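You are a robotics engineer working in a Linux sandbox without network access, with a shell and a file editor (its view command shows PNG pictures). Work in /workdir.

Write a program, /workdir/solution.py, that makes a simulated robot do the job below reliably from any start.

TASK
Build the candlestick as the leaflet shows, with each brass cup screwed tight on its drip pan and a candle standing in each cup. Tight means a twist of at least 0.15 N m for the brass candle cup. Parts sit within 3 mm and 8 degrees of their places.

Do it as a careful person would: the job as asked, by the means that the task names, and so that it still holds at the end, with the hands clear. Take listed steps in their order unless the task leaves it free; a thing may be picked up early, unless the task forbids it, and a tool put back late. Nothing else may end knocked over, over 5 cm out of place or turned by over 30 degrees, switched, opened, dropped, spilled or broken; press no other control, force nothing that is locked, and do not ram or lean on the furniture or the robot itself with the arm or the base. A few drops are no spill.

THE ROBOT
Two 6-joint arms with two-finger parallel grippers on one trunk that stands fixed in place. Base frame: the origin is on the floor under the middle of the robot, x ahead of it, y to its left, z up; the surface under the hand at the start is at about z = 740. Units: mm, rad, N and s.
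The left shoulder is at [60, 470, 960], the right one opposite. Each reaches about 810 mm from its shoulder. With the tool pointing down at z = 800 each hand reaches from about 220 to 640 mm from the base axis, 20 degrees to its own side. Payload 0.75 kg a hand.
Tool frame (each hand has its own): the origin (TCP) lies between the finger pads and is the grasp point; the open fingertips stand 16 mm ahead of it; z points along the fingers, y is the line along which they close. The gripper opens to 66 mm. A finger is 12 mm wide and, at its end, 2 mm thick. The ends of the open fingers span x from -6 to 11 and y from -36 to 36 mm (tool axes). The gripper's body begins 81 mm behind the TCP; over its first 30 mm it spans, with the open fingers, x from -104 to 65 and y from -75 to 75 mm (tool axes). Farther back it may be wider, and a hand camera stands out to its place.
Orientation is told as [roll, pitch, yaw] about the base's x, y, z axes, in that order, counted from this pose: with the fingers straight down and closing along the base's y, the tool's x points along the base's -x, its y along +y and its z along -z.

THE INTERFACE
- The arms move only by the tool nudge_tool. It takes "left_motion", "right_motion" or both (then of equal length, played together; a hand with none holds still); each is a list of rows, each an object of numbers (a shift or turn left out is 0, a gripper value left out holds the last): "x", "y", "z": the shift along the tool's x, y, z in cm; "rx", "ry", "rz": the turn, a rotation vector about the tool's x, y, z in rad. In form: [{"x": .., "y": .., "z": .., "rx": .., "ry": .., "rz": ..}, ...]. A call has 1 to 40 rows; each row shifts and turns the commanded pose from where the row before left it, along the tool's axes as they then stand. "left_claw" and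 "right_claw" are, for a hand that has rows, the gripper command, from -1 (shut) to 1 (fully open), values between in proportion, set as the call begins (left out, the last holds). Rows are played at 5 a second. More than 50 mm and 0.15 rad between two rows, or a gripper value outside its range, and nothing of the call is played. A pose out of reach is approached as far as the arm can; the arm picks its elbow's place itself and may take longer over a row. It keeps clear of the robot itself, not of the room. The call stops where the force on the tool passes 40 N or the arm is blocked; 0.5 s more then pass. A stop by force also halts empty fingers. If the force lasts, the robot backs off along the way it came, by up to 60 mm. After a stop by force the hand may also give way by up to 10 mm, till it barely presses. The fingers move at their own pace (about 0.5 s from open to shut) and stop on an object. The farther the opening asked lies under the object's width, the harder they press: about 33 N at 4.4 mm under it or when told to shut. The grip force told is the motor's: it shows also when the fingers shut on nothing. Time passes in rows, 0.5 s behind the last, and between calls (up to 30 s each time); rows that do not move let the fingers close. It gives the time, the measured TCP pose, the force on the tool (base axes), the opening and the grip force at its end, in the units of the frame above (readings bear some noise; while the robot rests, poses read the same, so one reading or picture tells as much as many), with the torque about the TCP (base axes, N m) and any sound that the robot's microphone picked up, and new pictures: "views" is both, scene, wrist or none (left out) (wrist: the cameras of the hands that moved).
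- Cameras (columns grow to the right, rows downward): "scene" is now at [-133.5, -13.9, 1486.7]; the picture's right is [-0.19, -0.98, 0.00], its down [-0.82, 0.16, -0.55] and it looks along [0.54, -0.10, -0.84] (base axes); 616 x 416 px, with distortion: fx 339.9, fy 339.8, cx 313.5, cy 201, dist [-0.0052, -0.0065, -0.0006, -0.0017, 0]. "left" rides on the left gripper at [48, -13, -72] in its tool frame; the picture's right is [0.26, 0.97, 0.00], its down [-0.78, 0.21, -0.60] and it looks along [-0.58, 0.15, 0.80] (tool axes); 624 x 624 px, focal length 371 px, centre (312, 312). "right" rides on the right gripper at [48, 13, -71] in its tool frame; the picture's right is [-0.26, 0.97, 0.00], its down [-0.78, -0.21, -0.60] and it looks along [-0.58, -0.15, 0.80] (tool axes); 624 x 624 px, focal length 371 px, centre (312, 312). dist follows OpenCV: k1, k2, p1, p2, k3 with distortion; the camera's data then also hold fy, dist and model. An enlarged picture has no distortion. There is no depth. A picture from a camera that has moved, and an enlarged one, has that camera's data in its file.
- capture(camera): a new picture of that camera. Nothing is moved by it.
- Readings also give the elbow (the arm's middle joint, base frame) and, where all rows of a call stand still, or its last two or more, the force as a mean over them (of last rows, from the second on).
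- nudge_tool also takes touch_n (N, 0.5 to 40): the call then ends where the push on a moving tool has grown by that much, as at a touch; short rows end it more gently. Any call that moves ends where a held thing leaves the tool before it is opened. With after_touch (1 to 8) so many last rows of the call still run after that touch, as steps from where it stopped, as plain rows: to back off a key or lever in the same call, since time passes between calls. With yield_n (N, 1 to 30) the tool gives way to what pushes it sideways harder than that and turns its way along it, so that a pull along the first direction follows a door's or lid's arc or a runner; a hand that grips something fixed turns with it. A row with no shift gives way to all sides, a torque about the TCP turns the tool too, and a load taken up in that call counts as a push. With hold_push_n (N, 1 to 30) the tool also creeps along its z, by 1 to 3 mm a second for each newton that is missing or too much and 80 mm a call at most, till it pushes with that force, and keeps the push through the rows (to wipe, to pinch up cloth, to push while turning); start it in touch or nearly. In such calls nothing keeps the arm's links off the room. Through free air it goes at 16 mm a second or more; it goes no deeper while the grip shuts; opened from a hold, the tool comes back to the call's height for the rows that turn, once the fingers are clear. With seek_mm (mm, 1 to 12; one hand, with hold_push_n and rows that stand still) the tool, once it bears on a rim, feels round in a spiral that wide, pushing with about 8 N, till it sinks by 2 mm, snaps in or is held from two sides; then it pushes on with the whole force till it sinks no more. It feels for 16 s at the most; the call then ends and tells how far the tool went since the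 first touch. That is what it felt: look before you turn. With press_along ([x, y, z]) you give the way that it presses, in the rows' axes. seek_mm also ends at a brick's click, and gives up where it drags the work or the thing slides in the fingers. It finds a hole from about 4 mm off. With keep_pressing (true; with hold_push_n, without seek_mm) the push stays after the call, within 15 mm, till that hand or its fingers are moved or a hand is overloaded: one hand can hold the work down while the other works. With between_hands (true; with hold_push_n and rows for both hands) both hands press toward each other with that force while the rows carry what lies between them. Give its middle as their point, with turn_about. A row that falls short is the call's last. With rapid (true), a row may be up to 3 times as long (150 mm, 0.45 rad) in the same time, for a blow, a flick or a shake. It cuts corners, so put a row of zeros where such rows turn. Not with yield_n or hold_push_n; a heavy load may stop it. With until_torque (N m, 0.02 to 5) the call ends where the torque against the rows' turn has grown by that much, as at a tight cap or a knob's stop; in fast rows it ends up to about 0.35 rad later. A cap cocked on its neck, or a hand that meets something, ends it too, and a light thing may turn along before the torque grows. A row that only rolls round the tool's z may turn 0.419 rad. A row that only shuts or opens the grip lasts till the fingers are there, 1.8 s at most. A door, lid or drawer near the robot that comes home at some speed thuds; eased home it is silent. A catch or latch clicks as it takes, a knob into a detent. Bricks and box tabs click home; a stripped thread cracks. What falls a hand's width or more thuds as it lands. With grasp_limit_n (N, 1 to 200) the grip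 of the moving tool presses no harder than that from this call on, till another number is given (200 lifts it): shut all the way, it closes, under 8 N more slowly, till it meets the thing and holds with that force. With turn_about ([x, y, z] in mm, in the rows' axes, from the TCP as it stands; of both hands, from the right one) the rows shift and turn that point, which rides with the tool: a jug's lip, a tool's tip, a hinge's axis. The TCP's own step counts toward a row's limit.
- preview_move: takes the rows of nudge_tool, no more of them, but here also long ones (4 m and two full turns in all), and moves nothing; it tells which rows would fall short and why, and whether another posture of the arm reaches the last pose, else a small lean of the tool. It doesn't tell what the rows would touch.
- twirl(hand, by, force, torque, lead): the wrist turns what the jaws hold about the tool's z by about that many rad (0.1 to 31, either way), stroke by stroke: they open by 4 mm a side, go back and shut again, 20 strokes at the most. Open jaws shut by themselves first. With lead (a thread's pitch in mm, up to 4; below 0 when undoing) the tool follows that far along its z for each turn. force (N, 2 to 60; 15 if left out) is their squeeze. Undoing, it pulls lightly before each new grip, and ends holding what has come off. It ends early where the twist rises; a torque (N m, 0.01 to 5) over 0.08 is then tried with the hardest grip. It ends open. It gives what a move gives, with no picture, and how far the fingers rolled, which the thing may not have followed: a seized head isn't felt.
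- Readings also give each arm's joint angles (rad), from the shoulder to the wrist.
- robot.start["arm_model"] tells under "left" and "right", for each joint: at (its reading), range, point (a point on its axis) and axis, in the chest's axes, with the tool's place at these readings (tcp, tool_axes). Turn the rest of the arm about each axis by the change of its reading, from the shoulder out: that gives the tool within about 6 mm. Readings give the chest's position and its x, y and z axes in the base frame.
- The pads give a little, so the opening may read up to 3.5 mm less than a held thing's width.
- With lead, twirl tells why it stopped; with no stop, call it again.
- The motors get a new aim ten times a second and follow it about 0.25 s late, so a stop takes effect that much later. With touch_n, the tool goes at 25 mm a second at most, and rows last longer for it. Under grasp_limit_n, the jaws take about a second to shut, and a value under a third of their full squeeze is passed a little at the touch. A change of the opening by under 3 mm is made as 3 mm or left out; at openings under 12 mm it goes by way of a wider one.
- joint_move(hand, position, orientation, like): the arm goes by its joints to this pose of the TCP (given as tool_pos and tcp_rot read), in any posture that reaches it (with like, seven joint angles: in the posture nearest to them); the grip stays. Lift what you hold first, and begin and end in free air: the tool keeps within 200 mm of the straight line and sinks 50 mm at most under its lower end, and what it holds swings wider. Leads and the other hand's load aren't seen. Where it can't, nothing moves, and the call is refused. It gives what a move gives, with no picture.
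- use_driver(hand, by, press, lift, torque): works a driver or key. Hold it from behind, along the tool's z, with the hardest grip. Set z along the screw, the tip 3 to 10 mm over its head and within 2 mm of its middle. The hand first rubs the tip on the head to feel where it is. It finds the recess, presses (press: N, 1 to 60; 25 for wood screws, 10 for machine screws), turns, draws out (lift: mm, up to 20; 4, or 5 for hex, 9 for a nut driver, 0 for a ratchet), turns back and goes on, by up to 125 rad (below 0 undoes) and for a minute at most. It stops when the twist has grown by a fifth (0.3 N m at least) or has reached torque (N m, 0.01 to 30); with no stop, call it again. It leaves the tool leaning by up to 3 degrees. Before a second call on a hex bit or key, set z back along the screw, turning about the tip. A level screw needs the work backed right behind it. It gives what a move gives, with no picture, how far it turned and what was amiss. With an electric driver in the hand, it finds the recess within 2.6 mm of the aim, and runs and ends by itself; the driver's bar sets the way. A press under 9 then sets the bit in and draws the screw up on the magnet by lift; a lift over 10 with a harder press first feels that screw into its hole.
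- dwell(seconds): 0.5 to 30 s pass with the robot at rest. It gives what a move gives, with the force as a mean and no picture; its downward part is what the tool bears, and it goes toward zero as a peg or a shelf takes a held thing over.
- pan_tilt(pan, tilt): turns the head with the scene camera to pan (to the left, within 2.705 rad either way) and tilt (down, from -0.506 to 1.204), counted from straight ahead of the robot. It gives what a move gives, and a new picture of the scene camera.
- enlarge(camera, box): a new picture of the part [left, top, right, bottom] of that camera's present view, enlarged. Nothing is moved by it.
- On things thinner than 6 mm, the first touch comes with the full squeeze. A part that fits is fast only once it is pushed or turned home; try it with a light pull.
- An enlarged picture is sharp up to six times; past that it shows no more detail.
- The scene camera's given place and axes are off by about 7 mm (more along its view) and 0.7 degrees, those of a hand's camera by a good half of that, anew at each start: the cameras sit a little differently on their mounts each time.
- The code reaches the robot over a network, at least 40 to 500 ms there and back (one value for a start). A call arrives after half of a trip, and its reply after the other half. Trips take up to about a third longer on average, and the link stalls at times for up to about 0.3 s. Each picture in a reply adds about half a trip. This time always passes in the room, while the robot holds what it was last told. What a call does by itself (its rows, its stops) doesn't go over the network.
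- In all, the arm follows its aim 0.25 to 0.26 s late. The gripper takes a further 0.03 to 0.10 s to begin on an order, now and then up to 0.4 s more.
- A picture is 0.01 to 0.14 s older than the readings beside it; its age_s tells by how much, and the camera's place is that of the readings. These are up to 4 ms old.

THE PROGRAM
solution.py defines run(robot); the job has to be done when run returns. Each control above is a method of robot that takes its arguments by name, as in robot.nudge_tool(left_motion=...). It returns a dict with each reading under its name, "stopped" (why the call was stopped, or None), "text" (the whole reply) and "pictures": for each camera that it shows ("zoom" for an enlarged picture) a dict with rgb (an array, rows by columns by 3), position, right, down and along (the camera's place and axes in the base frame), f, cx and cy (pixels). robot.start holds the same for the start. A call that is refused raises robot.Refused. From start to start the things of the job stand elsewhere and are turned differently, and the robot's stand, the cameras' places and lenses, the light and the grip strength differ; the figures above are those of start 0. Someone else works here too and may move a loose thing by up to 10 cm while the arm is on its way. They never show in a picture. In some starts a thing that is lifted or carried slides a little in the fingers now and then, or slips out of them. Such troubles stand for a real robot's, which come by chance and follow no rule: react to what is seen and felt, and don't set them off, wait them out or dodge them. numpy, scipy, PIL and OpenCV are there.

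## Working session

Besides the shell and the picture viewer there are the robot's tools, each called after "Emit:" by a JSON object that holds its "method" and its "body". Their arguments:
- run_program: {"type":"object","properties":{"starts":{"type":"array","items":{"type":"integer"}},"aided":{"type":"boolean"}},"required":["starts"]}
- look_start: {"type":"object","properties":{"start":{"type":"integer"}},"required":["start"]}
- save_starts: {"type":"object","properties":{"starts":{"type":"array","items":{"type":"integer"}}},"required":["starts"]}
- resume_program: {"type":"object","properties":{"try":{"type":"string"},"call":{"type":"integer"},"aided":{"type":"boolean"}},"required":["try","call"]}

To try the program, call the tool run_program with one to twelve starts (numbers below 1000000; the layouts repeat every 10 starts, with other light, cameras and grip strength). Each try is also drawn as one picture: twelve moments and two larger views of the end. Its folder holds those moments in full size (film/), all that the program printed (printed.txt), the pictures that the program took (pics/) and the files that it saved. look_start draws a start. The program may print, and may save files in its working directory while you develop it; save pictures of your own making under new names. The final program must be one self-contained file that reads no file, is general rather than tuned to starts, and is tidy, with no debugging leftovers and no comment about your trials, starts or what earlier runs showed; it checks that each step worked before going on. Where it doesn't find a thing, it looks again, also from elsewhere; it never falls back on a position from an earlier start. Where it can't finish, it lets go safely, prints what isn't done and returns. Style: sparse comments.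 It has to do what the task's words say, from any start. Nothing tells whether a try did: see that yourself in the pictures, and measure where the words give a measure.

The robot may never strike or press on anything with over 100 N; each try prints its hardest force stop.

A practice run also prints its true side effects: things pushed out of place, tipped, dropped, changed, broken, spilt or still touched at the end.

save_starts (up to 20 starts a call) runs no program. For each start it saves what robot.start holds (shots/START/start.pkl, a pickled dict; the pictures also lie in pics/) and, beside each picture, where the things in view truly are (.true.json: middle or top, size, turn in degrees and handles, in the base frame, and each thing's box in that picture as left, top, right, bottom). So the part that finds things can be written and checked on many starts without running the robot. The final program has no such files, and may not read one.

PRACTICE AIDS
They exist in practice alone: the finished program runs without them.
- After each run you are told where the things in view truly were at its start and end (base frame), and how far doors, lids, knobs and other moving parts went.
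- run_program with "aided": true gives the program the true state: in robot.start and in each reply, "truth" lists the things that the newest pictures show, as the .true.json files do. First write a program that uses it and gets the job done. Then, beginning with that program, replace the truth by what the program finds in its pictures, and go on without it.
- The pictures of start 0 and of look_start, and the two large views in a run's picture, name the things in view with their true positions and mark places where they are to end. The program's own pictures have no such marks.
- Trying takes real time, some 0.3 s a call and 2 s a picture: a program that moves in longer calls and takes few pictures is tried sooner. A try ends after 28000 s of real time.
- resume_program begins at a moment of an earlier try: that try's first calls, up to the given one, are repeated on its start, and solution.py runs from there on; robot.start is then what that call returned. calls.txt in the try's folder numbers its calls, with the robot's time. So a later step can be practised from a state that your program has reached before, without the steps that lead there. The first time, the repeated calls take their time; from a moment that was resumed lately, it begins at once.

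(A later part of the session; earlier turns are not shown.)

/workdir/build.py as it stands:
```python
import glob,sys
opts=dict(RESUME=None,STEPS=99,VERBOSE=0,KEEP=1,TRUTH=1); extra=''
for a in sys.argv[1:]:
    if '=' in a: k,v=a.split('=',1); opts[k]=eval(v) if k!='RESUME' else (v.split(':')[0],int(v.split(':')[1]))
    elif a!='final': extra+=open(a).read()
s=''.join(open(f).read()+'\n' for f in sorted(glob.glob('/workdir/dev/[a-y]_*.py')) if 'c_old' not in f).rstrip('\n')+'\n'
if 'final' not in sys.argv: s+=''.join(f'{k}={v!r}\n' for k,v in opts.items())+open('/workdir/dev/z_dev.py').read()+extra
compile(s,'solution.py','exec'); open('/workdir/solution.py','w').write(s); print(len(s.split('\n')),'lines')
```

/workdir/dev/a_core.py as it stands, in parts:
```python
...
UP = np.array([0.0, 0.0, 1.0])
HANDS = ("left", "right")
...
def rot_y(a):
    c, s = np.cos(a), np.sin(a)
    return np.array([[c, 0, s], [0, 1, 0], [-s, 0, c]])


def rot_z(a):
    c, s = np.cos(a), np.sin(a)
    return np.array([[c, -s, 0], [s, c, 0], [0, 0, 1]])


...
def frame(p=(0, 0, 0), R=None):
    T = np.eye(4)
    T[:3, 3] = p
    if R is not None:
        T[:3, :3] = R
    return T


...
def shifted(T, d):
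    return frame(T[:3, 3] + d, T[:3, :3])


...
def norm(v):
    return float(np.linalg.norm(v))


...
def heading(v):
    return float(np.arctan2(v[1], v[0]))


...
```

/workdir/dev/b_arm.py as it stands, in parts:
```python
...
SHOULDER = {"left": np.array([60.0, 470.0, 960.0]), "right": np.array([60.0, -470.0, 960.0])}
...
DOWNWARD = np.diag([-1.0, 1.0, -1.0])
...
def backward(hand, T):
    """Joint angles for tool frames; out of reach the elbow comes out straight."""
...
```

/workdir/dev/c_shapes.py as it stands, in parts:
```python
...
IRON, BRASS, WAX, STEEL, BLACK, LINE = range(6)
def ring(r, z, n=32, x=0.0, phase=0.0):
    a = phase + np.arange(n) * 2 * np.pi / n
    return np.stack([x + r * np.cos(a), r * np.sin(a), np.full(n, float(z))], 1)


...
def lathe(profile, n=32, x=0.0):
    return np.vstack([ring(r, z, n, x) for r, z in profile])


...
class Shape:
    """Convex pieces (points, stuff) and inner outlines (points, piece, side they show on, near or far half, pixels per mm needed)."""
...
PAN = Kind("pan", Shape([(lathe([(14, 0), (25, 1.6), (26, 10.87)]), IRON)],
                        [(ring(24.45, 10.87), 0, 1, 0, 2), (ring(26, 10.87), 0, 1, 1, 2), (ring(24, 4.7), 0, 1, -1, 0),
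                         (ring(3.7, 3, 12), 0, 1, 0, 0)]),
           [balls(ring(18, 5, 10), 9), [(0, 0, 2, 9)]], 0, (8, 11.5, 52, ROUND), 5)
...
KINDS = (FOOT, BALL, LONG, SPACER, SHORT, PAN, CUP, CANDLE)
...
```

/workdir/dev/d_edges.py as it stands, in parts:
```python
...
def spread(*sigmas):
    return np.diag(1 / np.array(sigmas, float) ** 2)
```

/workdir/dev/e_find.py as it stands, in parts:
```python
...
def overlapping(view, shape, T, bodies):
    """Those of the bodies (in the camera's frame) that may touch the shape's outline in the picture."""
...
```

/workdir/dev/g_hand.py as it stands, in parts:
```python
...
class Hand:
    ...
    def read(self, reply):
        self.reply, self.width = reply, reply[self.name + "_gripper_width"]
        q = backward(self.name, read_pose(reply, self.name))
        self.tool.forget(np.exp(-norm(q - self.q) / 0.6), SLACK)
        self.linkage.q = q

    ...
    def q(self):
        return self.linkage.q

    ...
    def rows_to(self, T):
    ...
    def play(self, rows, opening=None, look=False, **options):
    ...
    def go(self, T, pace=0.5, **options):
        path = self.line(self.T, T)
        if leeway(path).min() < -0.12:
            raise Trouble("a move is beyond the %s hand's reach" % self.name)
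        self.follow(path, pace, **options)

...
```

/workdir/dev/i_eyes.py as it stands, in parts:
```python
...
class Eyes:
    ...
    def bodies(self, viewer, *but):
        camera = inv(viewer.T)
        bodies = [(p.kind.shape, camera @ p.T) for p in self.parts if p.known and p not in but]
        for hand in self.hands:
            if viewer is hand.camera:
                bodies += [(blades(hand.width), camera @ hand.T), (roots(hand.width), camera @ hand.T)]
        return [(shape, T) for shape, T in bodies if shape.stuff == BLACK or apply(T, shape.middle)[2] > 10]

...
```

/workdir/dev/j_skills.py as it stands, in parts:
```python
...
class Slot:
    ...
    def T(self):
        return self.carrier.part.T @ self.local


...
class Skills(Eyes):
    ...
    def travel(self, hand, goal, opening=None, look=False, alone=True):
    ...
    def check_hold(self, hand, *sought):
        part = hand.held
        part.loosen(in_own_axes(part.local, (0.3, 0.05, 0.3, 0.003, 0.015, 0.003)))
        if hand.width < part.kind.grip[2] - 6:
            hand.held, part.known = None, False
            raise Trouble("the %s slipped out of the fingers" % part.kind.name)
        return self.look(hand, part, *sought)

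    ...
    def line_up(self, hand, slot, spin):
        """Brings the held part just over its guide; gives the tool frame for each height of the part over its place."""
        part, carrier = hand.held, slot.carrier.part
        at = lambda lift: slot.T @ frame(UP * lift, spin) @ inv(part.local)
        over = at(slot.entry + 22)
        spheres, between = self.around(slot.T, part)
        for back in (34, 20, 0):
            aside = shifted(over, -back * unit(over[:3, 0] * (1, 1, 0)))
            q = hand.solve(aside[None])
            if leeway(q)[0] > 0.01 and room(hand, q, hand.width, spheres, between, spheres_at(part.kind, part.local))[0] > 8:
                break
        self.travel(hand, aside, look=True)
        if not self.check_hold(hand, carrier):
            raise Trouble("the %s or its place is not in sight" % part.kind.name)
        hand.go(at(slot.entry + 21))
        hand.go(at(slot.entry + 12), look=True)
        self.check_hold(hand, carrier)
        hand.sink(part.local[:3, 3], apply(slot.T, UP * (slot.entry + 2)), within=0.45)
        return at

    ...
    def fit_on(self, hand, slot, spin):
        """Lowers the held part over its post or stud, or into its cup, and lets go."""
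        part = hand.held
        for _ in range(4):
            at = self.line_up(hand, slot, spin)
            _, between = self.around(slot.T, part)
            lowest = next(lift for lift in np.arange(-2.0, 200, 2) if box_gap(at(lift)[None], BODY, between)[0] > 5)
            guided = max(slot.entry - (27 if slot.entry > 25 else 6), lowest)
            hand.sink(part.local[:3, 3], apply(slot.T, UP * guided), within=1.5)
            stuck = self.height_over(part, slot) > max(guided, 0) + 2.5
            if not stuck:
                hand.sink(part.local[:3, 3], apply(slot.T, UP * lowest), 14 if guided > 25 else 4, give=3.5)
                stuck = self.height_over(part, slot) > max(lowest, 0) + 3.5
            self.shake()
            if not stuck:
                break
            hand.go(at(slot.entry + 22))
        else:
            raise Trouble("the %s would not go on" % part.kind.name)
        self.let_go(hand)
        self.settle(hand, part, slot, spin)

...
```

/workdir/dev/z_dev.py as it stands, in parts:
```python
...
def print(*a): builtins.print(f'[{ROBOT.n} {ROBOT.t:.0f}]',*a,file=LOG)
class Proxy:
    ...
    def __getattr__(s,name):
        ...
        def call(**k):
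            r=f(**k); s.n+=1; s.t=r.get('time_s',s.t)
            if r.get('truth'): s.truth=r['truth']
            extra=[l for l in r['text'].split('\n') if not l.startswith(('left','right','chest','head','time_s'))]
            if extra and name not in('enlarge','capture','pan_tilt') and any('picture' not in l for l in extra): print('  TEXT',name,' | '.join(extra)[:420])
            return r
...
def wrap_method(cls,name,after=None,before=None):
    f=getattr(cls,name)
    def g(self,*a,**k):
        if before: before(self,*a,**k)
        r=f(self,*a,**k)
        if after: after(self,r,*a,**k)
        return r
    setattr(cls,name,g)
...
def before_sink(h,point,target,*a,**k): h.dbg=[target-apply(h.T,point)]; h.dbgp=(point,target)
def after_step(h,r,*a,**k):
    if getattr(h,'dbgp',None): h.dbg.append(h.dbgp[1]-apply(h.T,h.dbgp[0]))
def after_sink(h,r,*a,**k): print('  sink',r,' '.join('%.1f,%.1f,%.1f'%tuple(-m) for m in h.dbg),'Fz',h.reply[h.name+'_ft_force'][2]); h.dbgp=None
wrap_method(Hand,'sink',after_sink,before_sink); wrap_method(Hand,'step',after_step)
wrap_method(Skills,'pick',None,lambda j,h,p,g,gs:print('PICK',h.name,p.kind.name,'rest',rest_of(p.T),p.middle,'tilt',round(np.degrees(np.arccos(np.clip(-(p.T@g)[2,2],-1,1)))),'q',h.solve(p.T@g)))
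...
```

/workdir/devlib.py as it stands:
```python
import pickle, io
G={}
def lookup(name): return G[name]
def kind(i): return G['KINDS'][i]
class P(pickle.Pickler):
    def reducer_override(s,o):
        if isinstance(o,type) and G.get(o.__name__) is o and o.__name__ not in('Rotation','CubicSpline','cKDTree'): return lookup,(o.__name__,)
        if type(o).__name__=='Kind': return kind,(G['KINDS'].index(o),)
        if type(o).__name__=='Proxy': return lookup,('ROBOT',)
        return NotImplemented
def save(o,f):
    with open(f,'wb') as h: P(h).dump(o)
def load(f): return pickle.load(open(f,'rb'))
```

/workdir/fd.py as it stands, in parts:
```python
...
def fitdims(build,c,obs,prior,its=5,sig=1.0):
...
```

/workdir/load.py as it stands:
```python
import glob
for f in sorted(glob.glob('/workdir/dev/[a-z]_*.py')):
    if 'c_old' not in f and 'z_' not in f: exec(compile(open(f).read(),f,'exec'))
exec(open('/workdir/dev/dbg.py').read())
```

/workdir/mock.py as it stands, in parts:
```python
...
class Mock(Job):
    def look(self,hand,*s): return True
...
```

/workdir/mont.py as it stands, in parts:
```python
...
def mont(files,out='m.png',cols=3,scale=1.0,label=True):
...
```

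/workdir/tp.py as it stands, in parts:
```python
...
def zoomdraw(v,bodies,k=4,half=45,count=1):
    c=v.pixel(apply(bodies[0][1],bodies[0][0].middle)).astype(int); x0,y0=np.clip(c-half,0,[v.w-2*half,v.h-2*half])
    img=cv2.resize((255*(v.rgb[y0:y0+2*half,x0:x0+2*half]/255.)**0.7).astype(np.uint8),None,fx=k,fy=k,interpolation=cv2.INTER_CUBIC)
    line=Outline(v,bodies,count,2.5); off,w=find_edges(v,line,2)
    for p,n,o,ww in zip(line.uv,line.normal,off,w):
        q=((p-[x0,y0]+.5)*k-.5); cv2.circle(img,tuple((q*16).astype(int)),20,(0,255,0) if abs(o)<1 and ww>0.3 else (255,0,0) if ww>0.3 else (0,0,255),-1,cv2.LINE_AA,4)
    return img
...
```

View /workdir/m.png

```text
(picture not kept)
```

```bash
cd /workdir; cat fd.py | cut -c1-220; cat tp.py | head -20 | cut -c1-220
```

```text
for f in('a_core','b_arm','c_shapes','d_edges','e_find','dbg'): exec(open(f'/workdir/dev/{f}.py').read())
exec(open('tp.py').read().split('\n',1)[1].split("if __name__")[0])
def fitdims(build,c,obs,prior,its=5,sig=1.0):
    keys=list(c); c=dict(c); c0=dict(c)
    for it in range(its):
        S=build(c); dV=[(build({**c,k:c[k]+.01}).V-S.V)/.01 for k in keys]
        A=np.eye(len(keys))/sig**2; b=-A@np.array([c[k]-c0[k] for k in keys]); sh=[]
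        for o in obs:
            v,T,hid=o; f=fit_edges(v,[(S,np.eye(4))],T,prior,hid,reaches=(4,3,2) if it==0 else (2.5,2))
            sh.append(f.share)
            if f.share<0.5: continue
            o[1]=T=f.T; line=Outline(v,[(S,T)]+hid,1,3); off,w=find_edges(v,line,2.5); J=edge_rows(v,line,[T])
            D=np.stack([((d[line.a]*(1-line.mix)+d[line.b]*line.mix)*J[:,:3]).sum(1) for d in dV],1)
            w=w/(1+(off/1.2)**2)**2/0.6**2/max(1,len(off)/40); JJ=np.c_[J,D]; H=(JJ.T*w)@JJ; g=(JJ.T*w)@off
            K=H[6:,:6]@np.linalg.inv(H[:6,:6]+prior); A+=H[6:,6:]-K@H[:6,6:]; b+=g[6:]-K@g[:6]
        d=np.linalg.solve(A,b)
        for k,x in zip(keys,d): c[k]+=x
        print(it,np.round(np.median(sh),2),{k:round(float(x),2) for k,x in c.items()})
    print(np.sqrt(np.diag(np.linalg.inv(A)))); return c
if __name__=='__main__':
    _,G=pickle.load(open('G3.pkl','rb')); obs=[]
    for g in G:
        for k,F in g['W']:
            if k=='pan':
                for v in g['views'][:1] if g['tag'][0]!='scene' else g['views']:
                    T=g['T']@F; 
                    if T[2,3]>60 and v.inside(v.pixel(T[:3,3]),26*v.f/T[2,3]) and v.f/T[2,3]>0.9: obs.append([v,T,list(g['hid'])])
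    print(len(obs),np.percentile([o[0].f/o[1][2,3] for o in obs],[0,50,75,90,100]))
    def build(c): return Shape([(lathe([(c['r0'],0),(c['r1'],c['z1']),(26,c['h'])]),IRON)],[(ring(c['ri'],c['h']),0,1,0,2),(ring(26,c['h']),0,1,1,2),(ring(c['rf'],c['zf']),0,1,-1,0),(ring(c['rh'],c['zh'],12),0,1,0,0)])
    c=fitdims(build,dict(r0=21.5,r1=24.65,z1=2.35,h=10.87,ri=24.45,rf=23.9,zf=4.2,rh=3.66,zh=3),obs,spread(3,3,3,.005,.005,.005),sig=2)
    obs.sort(key=lambda o:-o[0].f/o[1][2,3]); S=build(c)
    cv2.imwrite('m.png',np.hstack([cv2.resize(zoomdraw(o[0],[(S,o[1])]+o[2],3,int(32*o[0].f/o[1][2,3])),(400,400),interpolation=cv2.INTER_AREA) for o in obs[:4]])[...,::-1])
for f in('a_core','b_arm','c_shapes','d_edges','e_find','dbg'): exec(open(f'/workdir/dev/{f}.py').read())
def zoomdraw(v,bodies,k=4,half=45,count=1):
    c=v.pixel(apply(bodies[0][1],bodies[0][0].middle)).astype(int); x0,y0=np.clip(c-half,0,[v.w-2*half,v.h-2*half])
    img=cv2.resize((255*(v.rgb[y0:y0+2*half,x0:x0+2*half]/255.)**0.7).astype(np.uint8),None,fx=k,fy=k,interpolation=cv2.INTER_CUBIC)
    line=Outline(v,bodies,count,2.5); off,w=find_edges(v,line,2)
    for p,n,o,ww in zip(line.uv,line.normal,off,w):
        q=((p-[x0,y0]+.5)*k-.5); cv2.circle(img,tuple((q*16).astype(int)),20,(0,255,0) if abs(o)<1 and ww>0.3 else (255,0,0) if ww>0.3 else (0,0,255),-1,cv2.LINE_AA,4)
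    return img
if __name__=='__main__':
  rows=[]
  for s in(9,):
    d=pickle.load(open(f'runs/006_start{s}/survey.pkl','rb'))
    v=View.stitched(d['tiles'][1:],1100)
    for f in detect(v,{PAN:(5,(UPRIGHT,))},[])[:4]: rows.append(zoomdraw(v,[(PAN.shape,f.fit.T)]))
  cv2.imwrite('m.png',np.hstack(rows)[...,::-1])
```

```bash
cd /workdir; python3 - <<'E'
p='dev/j_skills.py'; s=open(p).read()
s=s.replace('''        if not self.check_hold(hand, carrier):
            raise''','''        self.check_hold(hand, carrier)
        if not self.fits[part].believed or not any(fit.believed for p, fit in self.fits.items() if p.mounted or p is self.foot):
            raise''')
s=s.replace('''        for _ in range(4):
            hand.read(self.robot.twirl(hand=hand.name, by=31, force=15, torque=0.2, lead=1.0))
            print(hand.reply["text"])
''','''        for _ in range(4):
            hand.read(self.robot.twirl(hand=hand.name, by=31, force=15, torque=0.2, lead=1.0))
            print(hand.T[:3, 3], hand.q, hand.width)
            self.look(hand, part)
''')
open(p,'w').write(s)
p='dev/z_dev.py'; s=open(p).read()
s=s.replace("def after_step(h,r,*a,**k):\n","""STEPF=open('steps.txt','w',buffering=1)
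def before_step(h,dq,**k): h.q0=h.q.copy(); h.side0=h.side.copy(); h.u0=backward(h.name,h.command)
def after_step(h,r,dq,**k):
    builtins.print(ROBOT.n,HANDS.index(h.name),KINDS.index(h.held.kind) if h.held else -1,*h.side0,*h.side,*np.r_[h.q0,h.q,h.u0,backward(h.name,h.command),dq].round(5),file=STEPF)
""").replace("wrap_method(Hand,'step',after_step)","wrap_method(Hand,'step',after_step,before_step)")
s=s.replace("' | '.join(extra)[:420]","' | '.join(extra)[:700]")
open(p,'w').write(s)
E
python3 build.py STEPS=30 VERBOSE=1 RESUME=014_start0:398
cat > fp.py <<'E'
exec(open('/workdir/load.py').read())
import devlib,glob; devlib.G=globals(); ROBOT=None
exec('def fitdims'+open('fd.py').read().split('def fitdims')[1].split("if __name__")[0]); exec('def zoomdraw'+open('tp.py').read().split('def zoomdraw')[1].split("if __name__")[0])
def states(pat):
    for f in sorted(glob.glob(pat)):
        job,hand,sought=devlib.load(f); yield f,job,hand,sought
def observations(pats,kind,minscale=1.8):
    obs=[]
    for pat in pats:
      for f,job,hand,sought in states(pat):
        job.ground=None
        if not any(p.kind is kind for p in job.parts if p.known and norm(p.middle-hand.T[:3,3])<160): continue
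        job.look(hand,*sought); v=job.view
        for p,fit in job.fits.items():
            if p.kind is kind and fit.share>0.45 and fit.count>40 and v.f/norm(fit.T[:3,3])>minscale:
                obs.append([v,fit.T,overlapping(v,kind.shape,fit.T,job.bodies(hand.camera,p))])
    return obs
if __name__=='__main__':
    obs=observations(['runs/014_start0/k3[2-9]*.pkl','runs/014_start0/k4*.pkl','runs/011_start0/k*.pkl'],PAN); print(len(obs))
    def build(c): return Shape([(lathe([(c['r0'],0),(c['r1'],c['z1']),(c['R'],c['h'])]),IRON)],[(ring(c['ri'],c['h']),0,1,0,2),(ring(c['R'],c['h']),0,1,1,2),(ring(c['rf'],c['zf']),0,1,-1,0),(ring(c['rh'],c['zh'],12),0,1,0,0)])
    c=fitdims(build,dict(r0=14,r1=25,z1=1.6,R=26,h=10.87,ri=24.45,rf=24,zf=4.7,rh=3.7,zh=3),obs,spread(1,1,1,.02,.02,.005),sig=1.5)
    S=build(c); obs=obs[1::max(1,len(obs)//8)][:8]
    ims=[cv2.resize(zoomdraw(o[0],[(S,o[1])]+o[2],3,int(32*o[0].f/o[1][2,3])),(400,400),interpolation=cv2.INTER_AREA) for o in obs]
    mont(ims,cols=4)
E
python3 fp.py
```

```text
1915 lines
26
0 0.76 {'r0': 14.0, 'r1': 24.87, 'z1': 1.61, 'R': 26.06, 'h': 10.89, 'ri': 24.46, 'rf': 23.55, 'zf': 4.86, 'rh': 3.64, 'zh': 3.06}
1 0.86 {'r0': 14.0, 'r1': 24.82, 'z1': 1.85, 'R': 26.07, 'h': 10.86, 'ri': 24.46, 'rf': 23.55, 'zf': 4.75, 'rh': 3.63, 'zh': 3.03}
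2 0.87 {'r0': 14.0, 'r1': 24.9, 'z1': 2.28, 'R': 26.09, 'h': 10.81, 'ri': 24.48, 'rf': 23.58, 'zf': 4.63, 'rh': 3.63, 'zh': 2.95}
3 0.88 {'r0': 14.0, 'r1': 25.0, 'z1': 2.6, 'R': 26.12, 'h': 10.72, 'ri': 24.5, 'rf': 23.61, 'zf': 4.5, 'rh': 3.63, 'zh': 2.84}
4 0.89 {'r0': 14.0, 'r1': 25.06, 'z1': 2.71, 'R': 26.14, 'h': 10.66, 'ri': 24.52, 'rf': 23.63, 'zf': 4.42, 'rh': 3.64, 'zh': 2.77}
[1.5  0.09 0.34 0.08 0.31 0.07 0.08 0.33 0.03 0.34]
```

Emit:
{"method": "resume_program", "body": {"try": "014_start0", "call": 398, "aided": true}}

```text
start 0: the program ran to its end; ended at 1055 s after 84 calls; force stops 0; side effects: light long arm is still touched; light cup is still touched; light pan is still touched; picture: runs/015_start0/film.png
truly, at the start (base frame, mm): candlestick foot middle [556.0, -28.0, 819.0], turned -9.0 degrees; iron ball middle [675.0, -402.0, 760.0], turned 21.0 degrees; long candle arm middle [310.0, -45.0, 769.0], turned -90.0 degrees; brass spacer middle [622.0, -162.0, 757.0], turned -176.0 degrees; short candle arm middle [377.0, 124.0, 767.0], turned 175.0 degrees; drip pan middle [345.0, 299.0, 745.0], turned 69.0 degrees; beeswax candle middle [377.0, -75.0, 779.0], turned -37.0 degrees; drip pan middle [626.0, 253.0, 745.0], turned -19.0 degrees; beeswax candle middle [344.0, -313.0, 779.0], turned 104.0 degrees; drip pan middle [529.0, 264.0, 745.0], turned 25.0 degrees; beeswax candle middle [526.0, -342.0, 779.0], turned -162.0 degrees; drip pan middle [387.0, 200.0, 745.0], turned 64.0 degrees; beeswax candle middle [481.0, -221.0, 779.0], turned -45.0 degrees; drip pan middle [534.0, 181.0, 745.0], turned -3.0 degrees; beeswax candle middle [517.0, -134.0, 779.0], turned -18.0 degrees; brass candle cup middle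 [404.0, 29.0, 753.0], turned -19.0 degrees
truly, at the end (base frame, mm): candlestick foot middle [333.0, -56.0, 819.0], turned 3.0 degrees; iron ball middle [332.0, -56.0, 782.0], turned 3.0 degrees; long candle arm middle [333.0, -56.0, 800.0], turned 90.0 degrees; brass spacer middle [333.0, -56.0, 835.0], turned -87.0 degrees; short candle arm middle [332.0, -56.0, 857.0], turned -177.0 degrees; drip pan middle [332.0, -56.0, 890.0], turned -4.0 degrees; beeswax candle middle [407.0, -269.0, 779.0], turned -128.0 degrees; drip pan middle [334.0, -174.0, 823.0], turned -33.0 degrees; beeswax candle middle [344.0, -313.0, 779.0], turned 104.0 degrees; drip pan middle [250.0, -59.0, 869.0], turned 74.0 degrees; beeswax candle middle [526.0, -342.0, 779.0], turned -162.0 degrees; drip pan middle [333.0, 64.0, 820.0], turned -36.0 degrees; beeswax candle middle [481.0, -221.0, 779.0], turned -45.0 degrees; drip pan middle [415.0, -51.0, 870.0], turned 46.0 degrees; beeswax candle middle [517.0, -134.0, 779.0], turned -18.0 degrees; brass candle cup middle [343.0, 49.0, 838.0], turned 82.0 degrees
calls 482 cpu 4
```

```bash
cd /workdir; awk '/PICK .* cup/{f=1} f' runs/015_start0/log.txt | cut -c1-760
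```

```text
[453 936] PICK left cup rest 0 [450.5  58.7 757.2] tilt 0 q [-0.8 -0.4  0.7  0.1  1.2 -2.1]
[455 946]     mv l [448.3  59.9 809.8] miss [-2.3  1.2 -2.9] F [ 1.5 -2.2  2.9] w 43.9 
[455 946]   look l cup0.91/126 d[ 0.1 -0.1  0.1] r[-0.  0.  0.] e[6.5 1.7 0.2]
[456 948]     mv l [449.7  60.9 777.2] miss [-0.9  2.2 -2.3] F [-5.6  8.   2.7] w 43.9 
[459 952]   sink True -0.9,2.2,6.6 -0.1,-1.0,3.7 0.3,0.1,1.2 0.1,0.4,-0.2 Fz 2.8
[460 954]   grip 0 -> 26.1 32.4
[461 956]     mv l [452.4  57.2 804.4] miss [ 1.6 -2.   4.6] F [ 1.1 -1.  -5.5] w 26.1 
[462 964]     mv l [326.1  27.7 878.6] miss [ 0.4 -1.6 -1.5] F [ 1.6 -1.3  3.4] w 26.1 
[462 964]   look l cup0.85/89 d[0.2 0.5 0.7] r[ 0.7 -0.2  0.2] e[7.4 1.7 1.5] lon0.67!/12 d[-0.1 -0.6  0.2] r[ 0.5 -0.1  0. ] e[7.8 0.9 0.3]y0 sho0.97 foo0.95 pan0.82 pan0.79 pan0.00! spa0.94 pan0.00!
[463 966]     mv l [331.7  62.  881.6] miss [-0.2  0.6  2.1] F [  7.7 -12.4  -2.4] w 26.1 
[464 967]     mv l [331.3  63.6 867.7] miss [-0.5  2.2 -2.8] F [ 0.9 -1.7  2.2] w 26.1 
[464 967]   look l cup0.82/89 d[-0.   0.   0.1] r[-0.   0.   0.2] e[7.5 1.3 1. ]t1 lon0.00!/0 d[-0.1  0.1 -0.2] r[-0. -0.  0.] e[7.8 0.9 0.4]y0 sho0.98 pan0.82 foo0.81 pan0.61 pan0.00! pan0.00! spa0.95
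[472 979]   sink True -0.5,2.0,7.5 1.0,0.5,4.3 -0.3,0.4,1.5 -1.0,-1.5,0.6 0.8,0.6,-0.8 -0.0,0.8,-1.2 -0.7,0.5,-1.5 -0.7,0.3,-1.8 1.4,0.4,-2.2 Fz 2.0
[474 982]   sink False 1.4,0.4,5.8 1.1,0.2,5.5 0.8,0.0,4.4 Fz 4.9
[474 982]   height 8.2 lateral [0.  0.8]
[475 1045]   TEXT twirl fingers rolled: 2.548 | strokes: 3 | stopped: the grip shut on nothing
[475 1045] [335.3  53.7 833.6] [-1.  -0.7  1.2  0.1  1.1  2.5] 26.6
[476 1045]   look l cup0.10!/11 d[-0.  0.  0.] r[ 0.  0. -0.] e[ -6.1   4.4 -16.3]t55 lon0.00! foo0.88 pan0.07!
[477 1048]   TEXT twirl fingers rolled: 0.0 | strokes: 0 | stopped: the jaws are shut, and hold nothing
[477 1048] [335.6  53.7 833.7] [-1.  -0.7  1.2  0.1  1.1  2.5] 26.2
[478 1048]   look l cup0.12!/13 d[-0.  0. -0.] r[ 0.  0. -0.] e[ -6.8   4.4 -16.1]t54 lon0.00! foo0.87 pan0.06!
[479 1051]   TEXT twirl fingers rolled: 0.0 | strokes: 0 | stopped: the jaws are shut, and hold nothing
[479 1051] [335.8  53.5 833.8] [-1.  -0.7  1.2  0.1  1.1  2.5] 26.2
[480 1051]   look l cup0.10!/11 d[-0.  0.  0.] r[ 0.  0. -0.] e[ -6.6   4.2 -16. ]t54 lon0.00! foo0.88 pan0.02!
[481 1054]   TEXT twirl fingers rolled: 0.0 | strokes: 0 | stopped: the jaws are shut, and hold nothing
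[481 1054] [335.9  53.5 833.9] [-1.  -0.7  1.2  0.1  1.1  2.5] 26.2
[482 1054]   look l cup0.11!/11 d[-0.  0.  0.] r[ 0.  0. -0.] e[ -6.5   4.2 -15.9]t53 lon0.00! foo0.88 pan0.02!
[482 1054] Traceback (most recent call last):
  File "solution.py", line 1907, in run
    main(job)
    ~~~~^^^^^
  File "solution.py", line 1913, in main
    if not job.step(): break
           ~~~~~~~~^^
  File "solution.py", line 1844, in g
    r=f(self,*a,**k)
  File "solution.py", line 1799, in step
    self.build([slot for slot in open_slots if slot.kind is open_slots[0].kind])
    ~~~~~~~~~~^^^^^^^^^^^^^^^^^^^^^^^^^^^^^^^^^^^^^^^^^^^^^^^^^^^^^^^^^^^^^^^^^^
  File "solution.py", line 1786, in build
    (self.screw_on if kind is CUP else self.fit_on)(hand, slot, spin)
    ~~~~~~~~~~~~~~~~~~~~~~~~~~~~~~~~~~~~~~~~~~~~~~~^^^^^^^^^^^^^^^^^^
  File "solution.py", line 1513, in screw_on
    raise SystemExit
SystemExit
```

View /workdir/m.png

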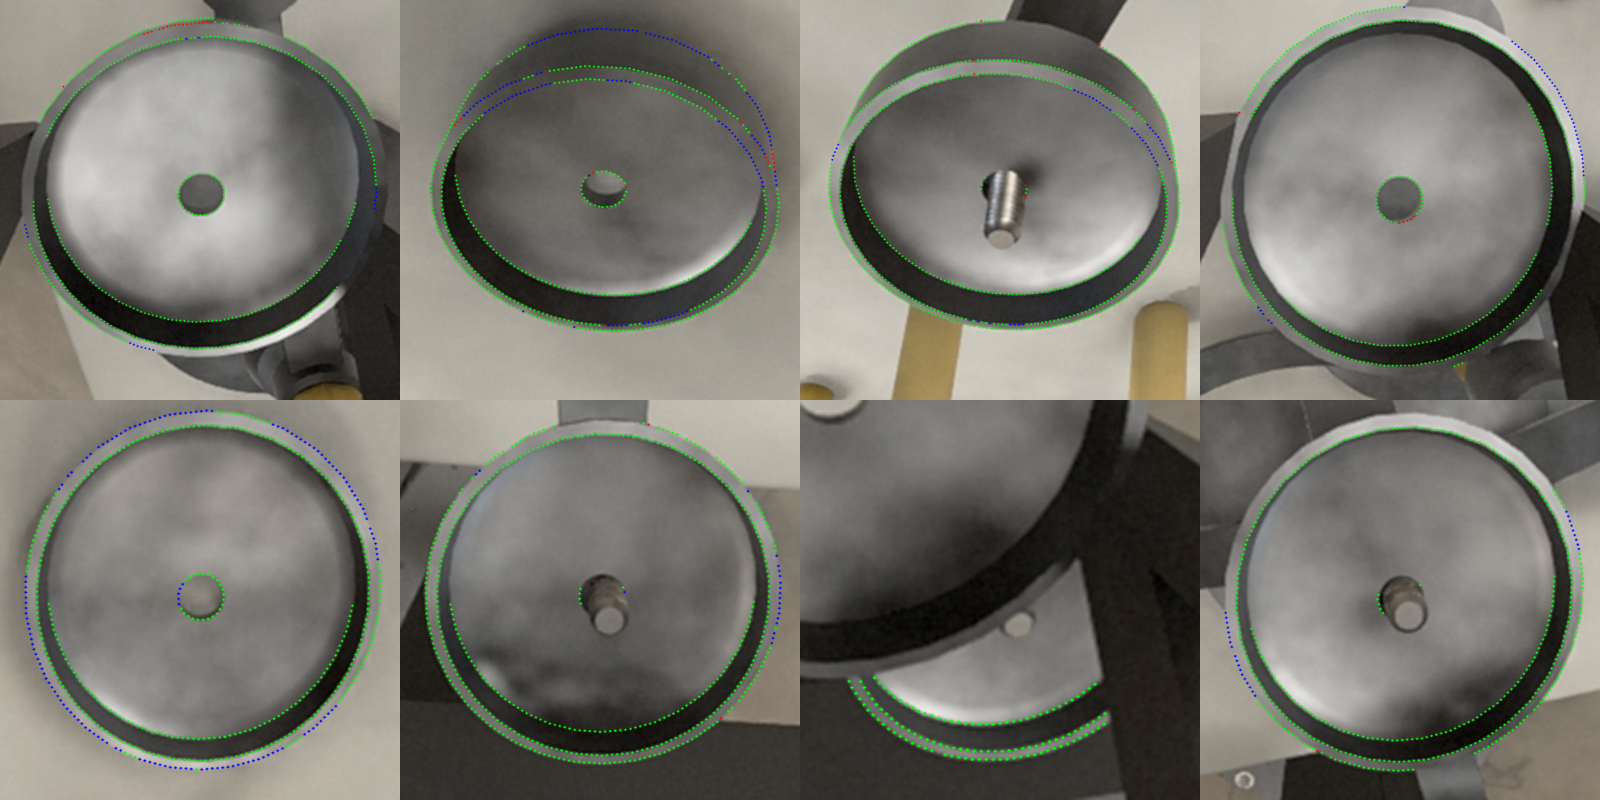

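```bash
cd /workdir; python3 - <<'E'
import numpy as np
np.set_printoptions(suppress=True,linewidth=220,precision=0,formatter={'float':lambda x:'%4.0f'%x})
D=np.loadtxt('runs/015_start0/steps.txt')
for r in D[:44]:
    s0,s=r[3:9],r[9:15]; q0,q,u0,u,dq=r[15:].reshape(5,6)
    print(int(r[0]),int(r[2]),''.join('-+'[int(b)] if a==b else 'v^'[int(b)] for a,b in zip(s0,s))[:5],'want',1e3*dq[:5],'got',1e3*(q-q0)[:5],'u-q',1e3*(u-q)[:5])
E
grep -n "sink" runs/015_start0/log.txt | head -8 | cut -c1-200
```

```text
402 -1 ^+++- want [   1    9    0    8  -14] got [   0    9   -1    7  -13] u-q [   3   16    2   20   -6]
403 -1 ++++- want [   0    9    0    3   -9] got [  -1   13    1    4   -5] u-q [   4   13    1   18   -9]
404 -1 ++++- want [   0    0    0    1   -9] got [   1    1   -1    1  -16] u-q [   2   12    2   18   -3]
405 -1 v++v^ want [  -0    0    0   -3    7] got [  -2    0    2   -8    4] u-q [  -1   12   -1   18    5]
406 -1 ^++^v want [   1    0    0    7   -1] got [  -0    1   -1    2    1] u-q [   5   11    0   27   -2]
407 -1 ++++- want [   1    0    0    6   -1] got [  -1   -0   -0    4    0] u-q [   7   11    1   29   -3]
408 -1 ++++- want [   1    0    0    6   -1] got [  -1   -1    1    2   -2] u-q [   9   12   -1   33   -2]
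409 -1 ++++- want [   1    0    0    6   -1] got [  -1   -0    1    2   -2] u-q [  10   12   -2   37   -1]
416 5 v-+-- want [  -0   -1   14   -3  -13] got [  -0  -12   34   -0  -26] u-q [  -0  -28   -3  -10   -0]
417 5 --+-- want [  -0   -0   13   -3  -15] got [  -0   -4   13    0  -16] u-q [  -0  -24   -3  -13    2]
418 5 --+-- want [  -0   -0   11   -3   -8] got [  -0    4    1   -7   -3] u-q [  -0  -29    6   -8   -4]
419 5 ^-+^- want [   0   -0   11    4   -9] got [   1   -4   11    2   -7] u-q [   4  -24    6   -1   -5]
420 5 +-++- want [   0    0   11    1  -11] got [   1   -2    4   -0   -7] u-q [   3  -22   13   -0   -9]
421 5 +-+v- want [  -0    0   11   -1   -8] got [   1    1   18   -0  -12] u-q [   2  -23    6   -6   -5]
422 5 +^+-- want [  -0    1   11   -2  -15] got [  -1   19   11   -1  -15] u-q [   3   11    7   -7   -5]
423 5 +++-- want [   0    1    5   -0   -6] got [   0   -0    3    0   -2] u-q [   3   12   10   -7   -9]
424 5 +++-- want [   0    0    4   -0   -4] got [   0   -0    2    0   -2] u-q [   2   13   12   -7  -11]
425 5 +++-- want [  -0    0    2   -0   -3] got [  -1    1    1    1   -0] u-q [   3   12   13   -8  -14]
432 -1 v+++- want [  -1   13    0    1  -14] got [  -3   13    5   10  -14] u-q [   2   24    3   13   -4]
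433 -1 -+++- want [  -0   12   -0    8  -19] got [  -1   13   -0    2  -16] u-q [   3   23    4   19   -7]
434 -1 ^+++- want [   1    0    0    6   -4] got [   4    0   -0   -0   -6] u-q [   5   22    4   25   -5]
440 5 +-+-- want [   0   -1   14    0  -15] got [   1  -10   36    1  -33] u-q [   4  -30   -2   -8    1]
441 5 +-+-- want [  -0   -1   11   -2  -12] got [   0    0    3   -0   -6] u-q [   4  -31    6   -9   -5]
442 5 +-+-- want [  -0   -0   10   -2   -8] got [   1    0    5   -4   -4] u-q [   3  -31   11   -7  -10]
443 5 +-+-- want [  -0   -0   12   -0  -11] got [   0   -2   22   -1  -19] u-q [   2  -29    1   -6   -2]
444 5 +-+-- want [  -0    0    4   -0   -6] got [   0    1   -3   -0    2] u-q [   2  -30    8   -6  -10]
445 5 +-+-- want [  -0   -0    5   -0   -7] got [  -0   -3    5    1   -4] u-q [   2  -27    8   -7  -13]
446 5 +-+-- want [  -0    0    7    0   -8] got [   0   -0   -1   -0   -1] u-q [   2  -27   16   -7  -20]
447 5 +-+-- want [  -0    0   12   -1  -11] got [   0   -1   13   -1  -15] u-q [   2  -26   15   -7  -15]
448 5 +^+-- want [  -0    0   12   -0   -8] got [   1   21    1   -3   -7] u-q [   1    6   26   -4  -16]
449 5 +++-- want [   0    1    8    0   -9] got [   0    1   -2   -0    1] u-q [   1    5   36   -4  -26]
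450 5 +++-- want [   0    1    8    0   -9] got [   0   -4    9    1   -9] u-q [   1   10   36   -5  -26]
457 -1 -++v- want [  -0    5    1   -3  -17] got [  -3   -1   12   -0  -32] u-q [  -2   17   -4   -0   -0]
458 -1 ^++^- want [   0    6    1    3   -4] got [   2    4   -0    1   -2] u-q [   2   19   -3    7   -2]
459 -1 +++v- want [  -0    2    0   -1   -1] got [   0    2    0   -1   -1] u-q [   1   19   -4    2   -3]
465 6 +++-- want [  -0    5    5   -3  -18] got [   1    4    5    0  -19] u-q [   1   19    1   -6   -3]
466 6 v++-- want [  -0    3    3   -4   -5] got [  -1    6   -0   -3    0] u-q [  -3   16    4   -8   -8]
467 6 -++-- want [  -0    2    2   -0   -6] got [   0    2    0   -8   -7] u-q [  -3   16    6    1   -8]
468 6 ^++^^ want [   1    0    0    6    3] got [   0    1    4   12   -3] u-q [   2   16    2    0    3]
469 6 v++v+ want [  -0    0    0   -4   -0] got [  -0    0    1   -2    1] u-q [  -3   15    1   -6    2]
470 6 -++-v want [  -0    0    0   -2   -3] got [   0    1   -1   -5    1] u-q [  -4   14    2   -3   -7]
471 6 -++^- want [   0    0    0    1   -3] got [  -1    1   -1    1    1] u-q [  -3   13    3    2  -11]
472 6 -+++- want [   0    0    0    2   -3] got [   0   -0    2    8   -7] u-q [  -3   13    1   -4   -6]
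473 6 -++v- want [  -0    3    2   -5   -3] got [   0    1   -0   -2    0] u-q [  -4   15    4  -12   -9]
6:[409 852]   sink True -1.7,-1.4,9.3 -0.1,-0.6,4.8 -1.9,0.7,-2.2 1.7,0.0,-2.3 -0.9,-1.4,-2.9 -0.8,-1.2,-3.2 -0.7,-1.2,-3.0 -0.7,-1.2,-2.9 -0.6,-1.2,-3.0 Fz 4.8
15:[419 878]   sink False 0.9,0.3,14.1 0.5,0.7,10.9 0.9,-0.2,9.4 -0.8,-0.8,6.4 -0.3,-0.2,5.7 Fz -3.3
16:[422 882]   sink True -0.1,-0.2,13.7 0.5,-0.7,13.7 0.3,0.8,7.6 -0.5,1.4,-6.6 Fz 0.5
18:[425 887]   sink True -0.3,1.4,1.9 -0.3,1.5,1.4 -0.1,1.6,0.9 -0.3,1.8,0.1 Fz 1.8
31:[434 903]   sink True 0.5,0.7,8.8 -1.1,1.2,3.8 -1.1,0.0,-0.6 0.3,0.1,-0.6 Fz 3.1
40:[446 925]   sink False -0.2,0.3,14.2 0.4,0.4,9.3 0.6,-0.1,8.4 0.2,0.0,6.7 -0.2,0.4,1.2 -0.1,0.3,1.6 -0.1,0.3,2.0 0.2,-0.1,2.5 Fz -0.9
41:[448 928]   sink True 0.3,-0.1,10.5 0.5,-0.7,7.6 0.2,-0.7,-5.4 Fz 2.1
43:[450 931]   sink False 0.2,-0.7,2.9 0.4,-0.8,2.9 0.7,-1.1,2.7 Fz 16.1
```

```bash
cd /workdir; cat > x1.py <<'E'
def main(job):
    h=job.hands[0]
    X=np.array([280,-60,900.]); G=frame(X,rot_z(heading(X-SHOULDER['left']))@rot_y(-0.35)@DOWNWARD)
    def call(tag,seq,stills=1):
        q0=h.q.copy(); p0=h.T[:3,3]; c=h.command.copy(); rows=[]
        for dz in seq: rows+=h.rows_to(shifted(c,-dz*UP))
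        h.play(rows+[{'z':0.0}]*stills)
        u=backward('left',h.command); d=h.T[:3,3]-p0
        out.append('%.1f,%.1f,%.1f(%.0f %.0f %.0f)'%(*d,*(1000*(u-h.q)[[1,2,4]])))
    job.travel(h,shifted(G,60*UP))
    for tag,seq in (('plain',[2,3.5]),('one',[3.5]),('kick',[7,3.5]),('kick2',[10,2,3.5]),('slow',np.linspace(.5,3.5,7)),('back',[-3,3.5])):
        h.go(shifted(G,50*UP)); h.go(shifted(G,30*UP)); out=[]
        call('still',[],3); call('tiny',[0.02])
        for i in range(7): call(tag,seq)
        print(tag,' '.join(out))
E
python3 build.py VERBOSE=0 RESUME=011_start0:16 x1.py
```

```text
1930 lines
```

Emit:
{"method": "resume_program", "body": {"try": "011_start0", "call": 16}}

```text
start 0: the program ran to its end; ended at 169 s after 68 calls; force stops 0; side effects: none; picture: runs/016_start0/film.png
truly, at the start (base frame, mm): candlestick foot middle [556.0, -28.0, 819.0], turned -9.0 degrees; iron ball middle [675.0, -402.0, 760.0], turned 21.0 degrees; long candle arm middle [310.0, -45.0, 769.0], turned -90.0 degrees; brass spacer middle [622.0, -162.0, 757.0], turned -176.0 degrees; short candle arm middle [377.0, 124.0, 767.0], turned 175.0 degrees; drip pan middle [345.0, 299.0, 745.0], turned 69.0 degrees; beeswax candle middle [377.0, -75.0, 779.0], turned -37.0 degrees; drip pan middle [626.0, 253.0, 745.0], turned -19.0 degrees; beeswax candle middle [344.0, -313.0, 779.0], turned 104.0 degrees; drip pan middle [529.0, 264.0, 745.0], turned 25.0 degrees; beeswax candle middle [526.0, -342.0, 779.0], turned -162.0 degrees; drip pan middle [387.0, 200.0, 745.0], turned 64.0 degrees; beeswax candle middle [481.0, -221.0, 779.0], turned -45.0 degrees; drip pan middle [534.0, 181.0, 745.0], turned -3.0 degrees; beeswax candle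 middle [517.0, -134.0, 779.0], turned -18.0 degrees; brass candle cup middle [404.0, 29.0, 753.0], turned -19.0 degrees
truly, at the end (base frame, mm): candlestick foot middle [556.0, -28.0, 819.0], turned -9.0 degrees; iron ball middle [675.0, -402.0, 760.0], turned 21.0 degrees; long candle arm middle [310.0, -45.0, 769.0], turned -90.0 degrees; brass spacer middle [622.0, -162.0, 757.0], turned -176.0 degrees; short candle arm middle [377.0, 124.0, 767.0], turned 175.0 degrees; drip pan middle [345.0, 299.0, 745.0], turned 69.0 degrees; drip pan middle [626.0, 253.0, 745.0], turned -19.0 degrees; beeswax candle middle [344.0, -313.0, 779.0], turned 104.0 degrees; beeswax candle middle [526.0, -342.0, 779.0], turned -162.0 degrees; drip pan middle [387.0, 200.0, 745.0], turned 64.0 degrees; beeswax candle middle [481.0, -221.0, 779.0], turned -45.0 degrees; brass candle cup middle [404.0, 29.0, 753.0], turned -19.0 degrees; brass candle cup middle [382.0, -201.0, 753.0], turned 27.0 degrees; brass candle cup middle [458.0, -316.0, 753.0], turned -10.0 degrees; brass candle cup middle [446.0, -105.0, 753.0], turned -83.0 degrees; brass candle cup middle [436.0, -419.0, 753.0], turned -154.0 degrees
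calls 84 cpu 1
```

```bash
cd /workdir; cat runs/016_start0/log.txt | cut -c1-300
```

```text
[29 82] plain -0.0,0.2,-0.9(11 7 -2) 0.1,0.2,-0.5(11 5 -1) -0.1,0.3,-2.6(13 4 -2) 0.1,1.0,-4.0(17 -3 2) 0.5,-0.2,-2.2(17 1 -2) 0.3,-0.8,-4.2(13 5 -3) 0.2,-0.3,-3.0(14 5 -1) -0.3,1.0,-3.6(17 0 -1) 0.4,-0.1,-2.4(18 0 -1)
[40 97] one -0.3,0.4,-0.8(17 -1 0) -0.2,0.1,-0.5(18 -4 2) -0.3,-0.2,-3.7(14 3 -6) 0.7,-1.2,-1.9(12 11 -9) 0.1,-0.8,-3.4(11 13 -8) -0.1,0.5,-3.4(15 6 -3) -0.4,-0.0,-3.3(15 8 -6) 0.0,0.3,-4.5(16 1 1) 0.1,-0.2,-2.3(17 3 -2)
[51 112] kick 0.1,-0.1,-1.2(15 -1 3) 0.0,0.0,-0.4(14 -1 4) -0.1,-0.5,-3.7(15 -3 8) 0.0,0.6,-3.9(15 -4 6) 0.4,-0.5,-2.1(15 -1 4) -0.1,0.1,-4.7(14 -2 5) 0.5,-0.8,-2.3(13 3 3) -0.5,1.0,-3.7(17 -5 6) 0.3,0.2,-3.4(19 -8 10)
[62 130] kick2 -0.1,-0.0,-0.8(13 6 -6) -0.1,0.1,-0.4(12 6 -6) 0.4,-0.5,-5.2(11 2 2) -0.1,0.1,-4.4(9 2 2) -0.4,0.5,-3.1(12 -2 2) -0.1,0.1,-3.2(13 -3 2) 0.5,-0.2,-3.2(12 -1 1) 0.4,-0.7,-3.5(10 4 -1) -0.3,0.7,-3.5(13 -1 1)
[73 153] slow 0.0,0.4,-0.6(12 9 -8) -0.1,0.1,-0.5(11 10 -9) -0.5,0.2,-3.2(13 7 -9) -0.0,0.0,-4.1(13 5 -7) 0.3,0.0,-3.2(15 3 -4) -0.1,0.4,-3.9(16 -1 -2) 0.4,-0.2,-2.2(18 0 -2) -0.1,0.6,-4.1(19 -3 -2) 0.2,0.2,-3.7(20 -6 1)
[84 168] back 0.1,0.4,-0.4(25 -15 8) 0.0,0.1,-0.5(25 -17 9) 0.2,-0.9,-3.1(24 -13 9) -0.7,1.1,-4.5(26 -21 12) 0.2,-0.2,-4.9(21 -15 7) 0.7,-1.2,-2.0(21 -11 8) 0.1,-0.5,-3.7(20 -11 11) -0.0,0.0,-3.8(20 -12 12) -0.0,0.4,-3.3(22 -15 12)
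```

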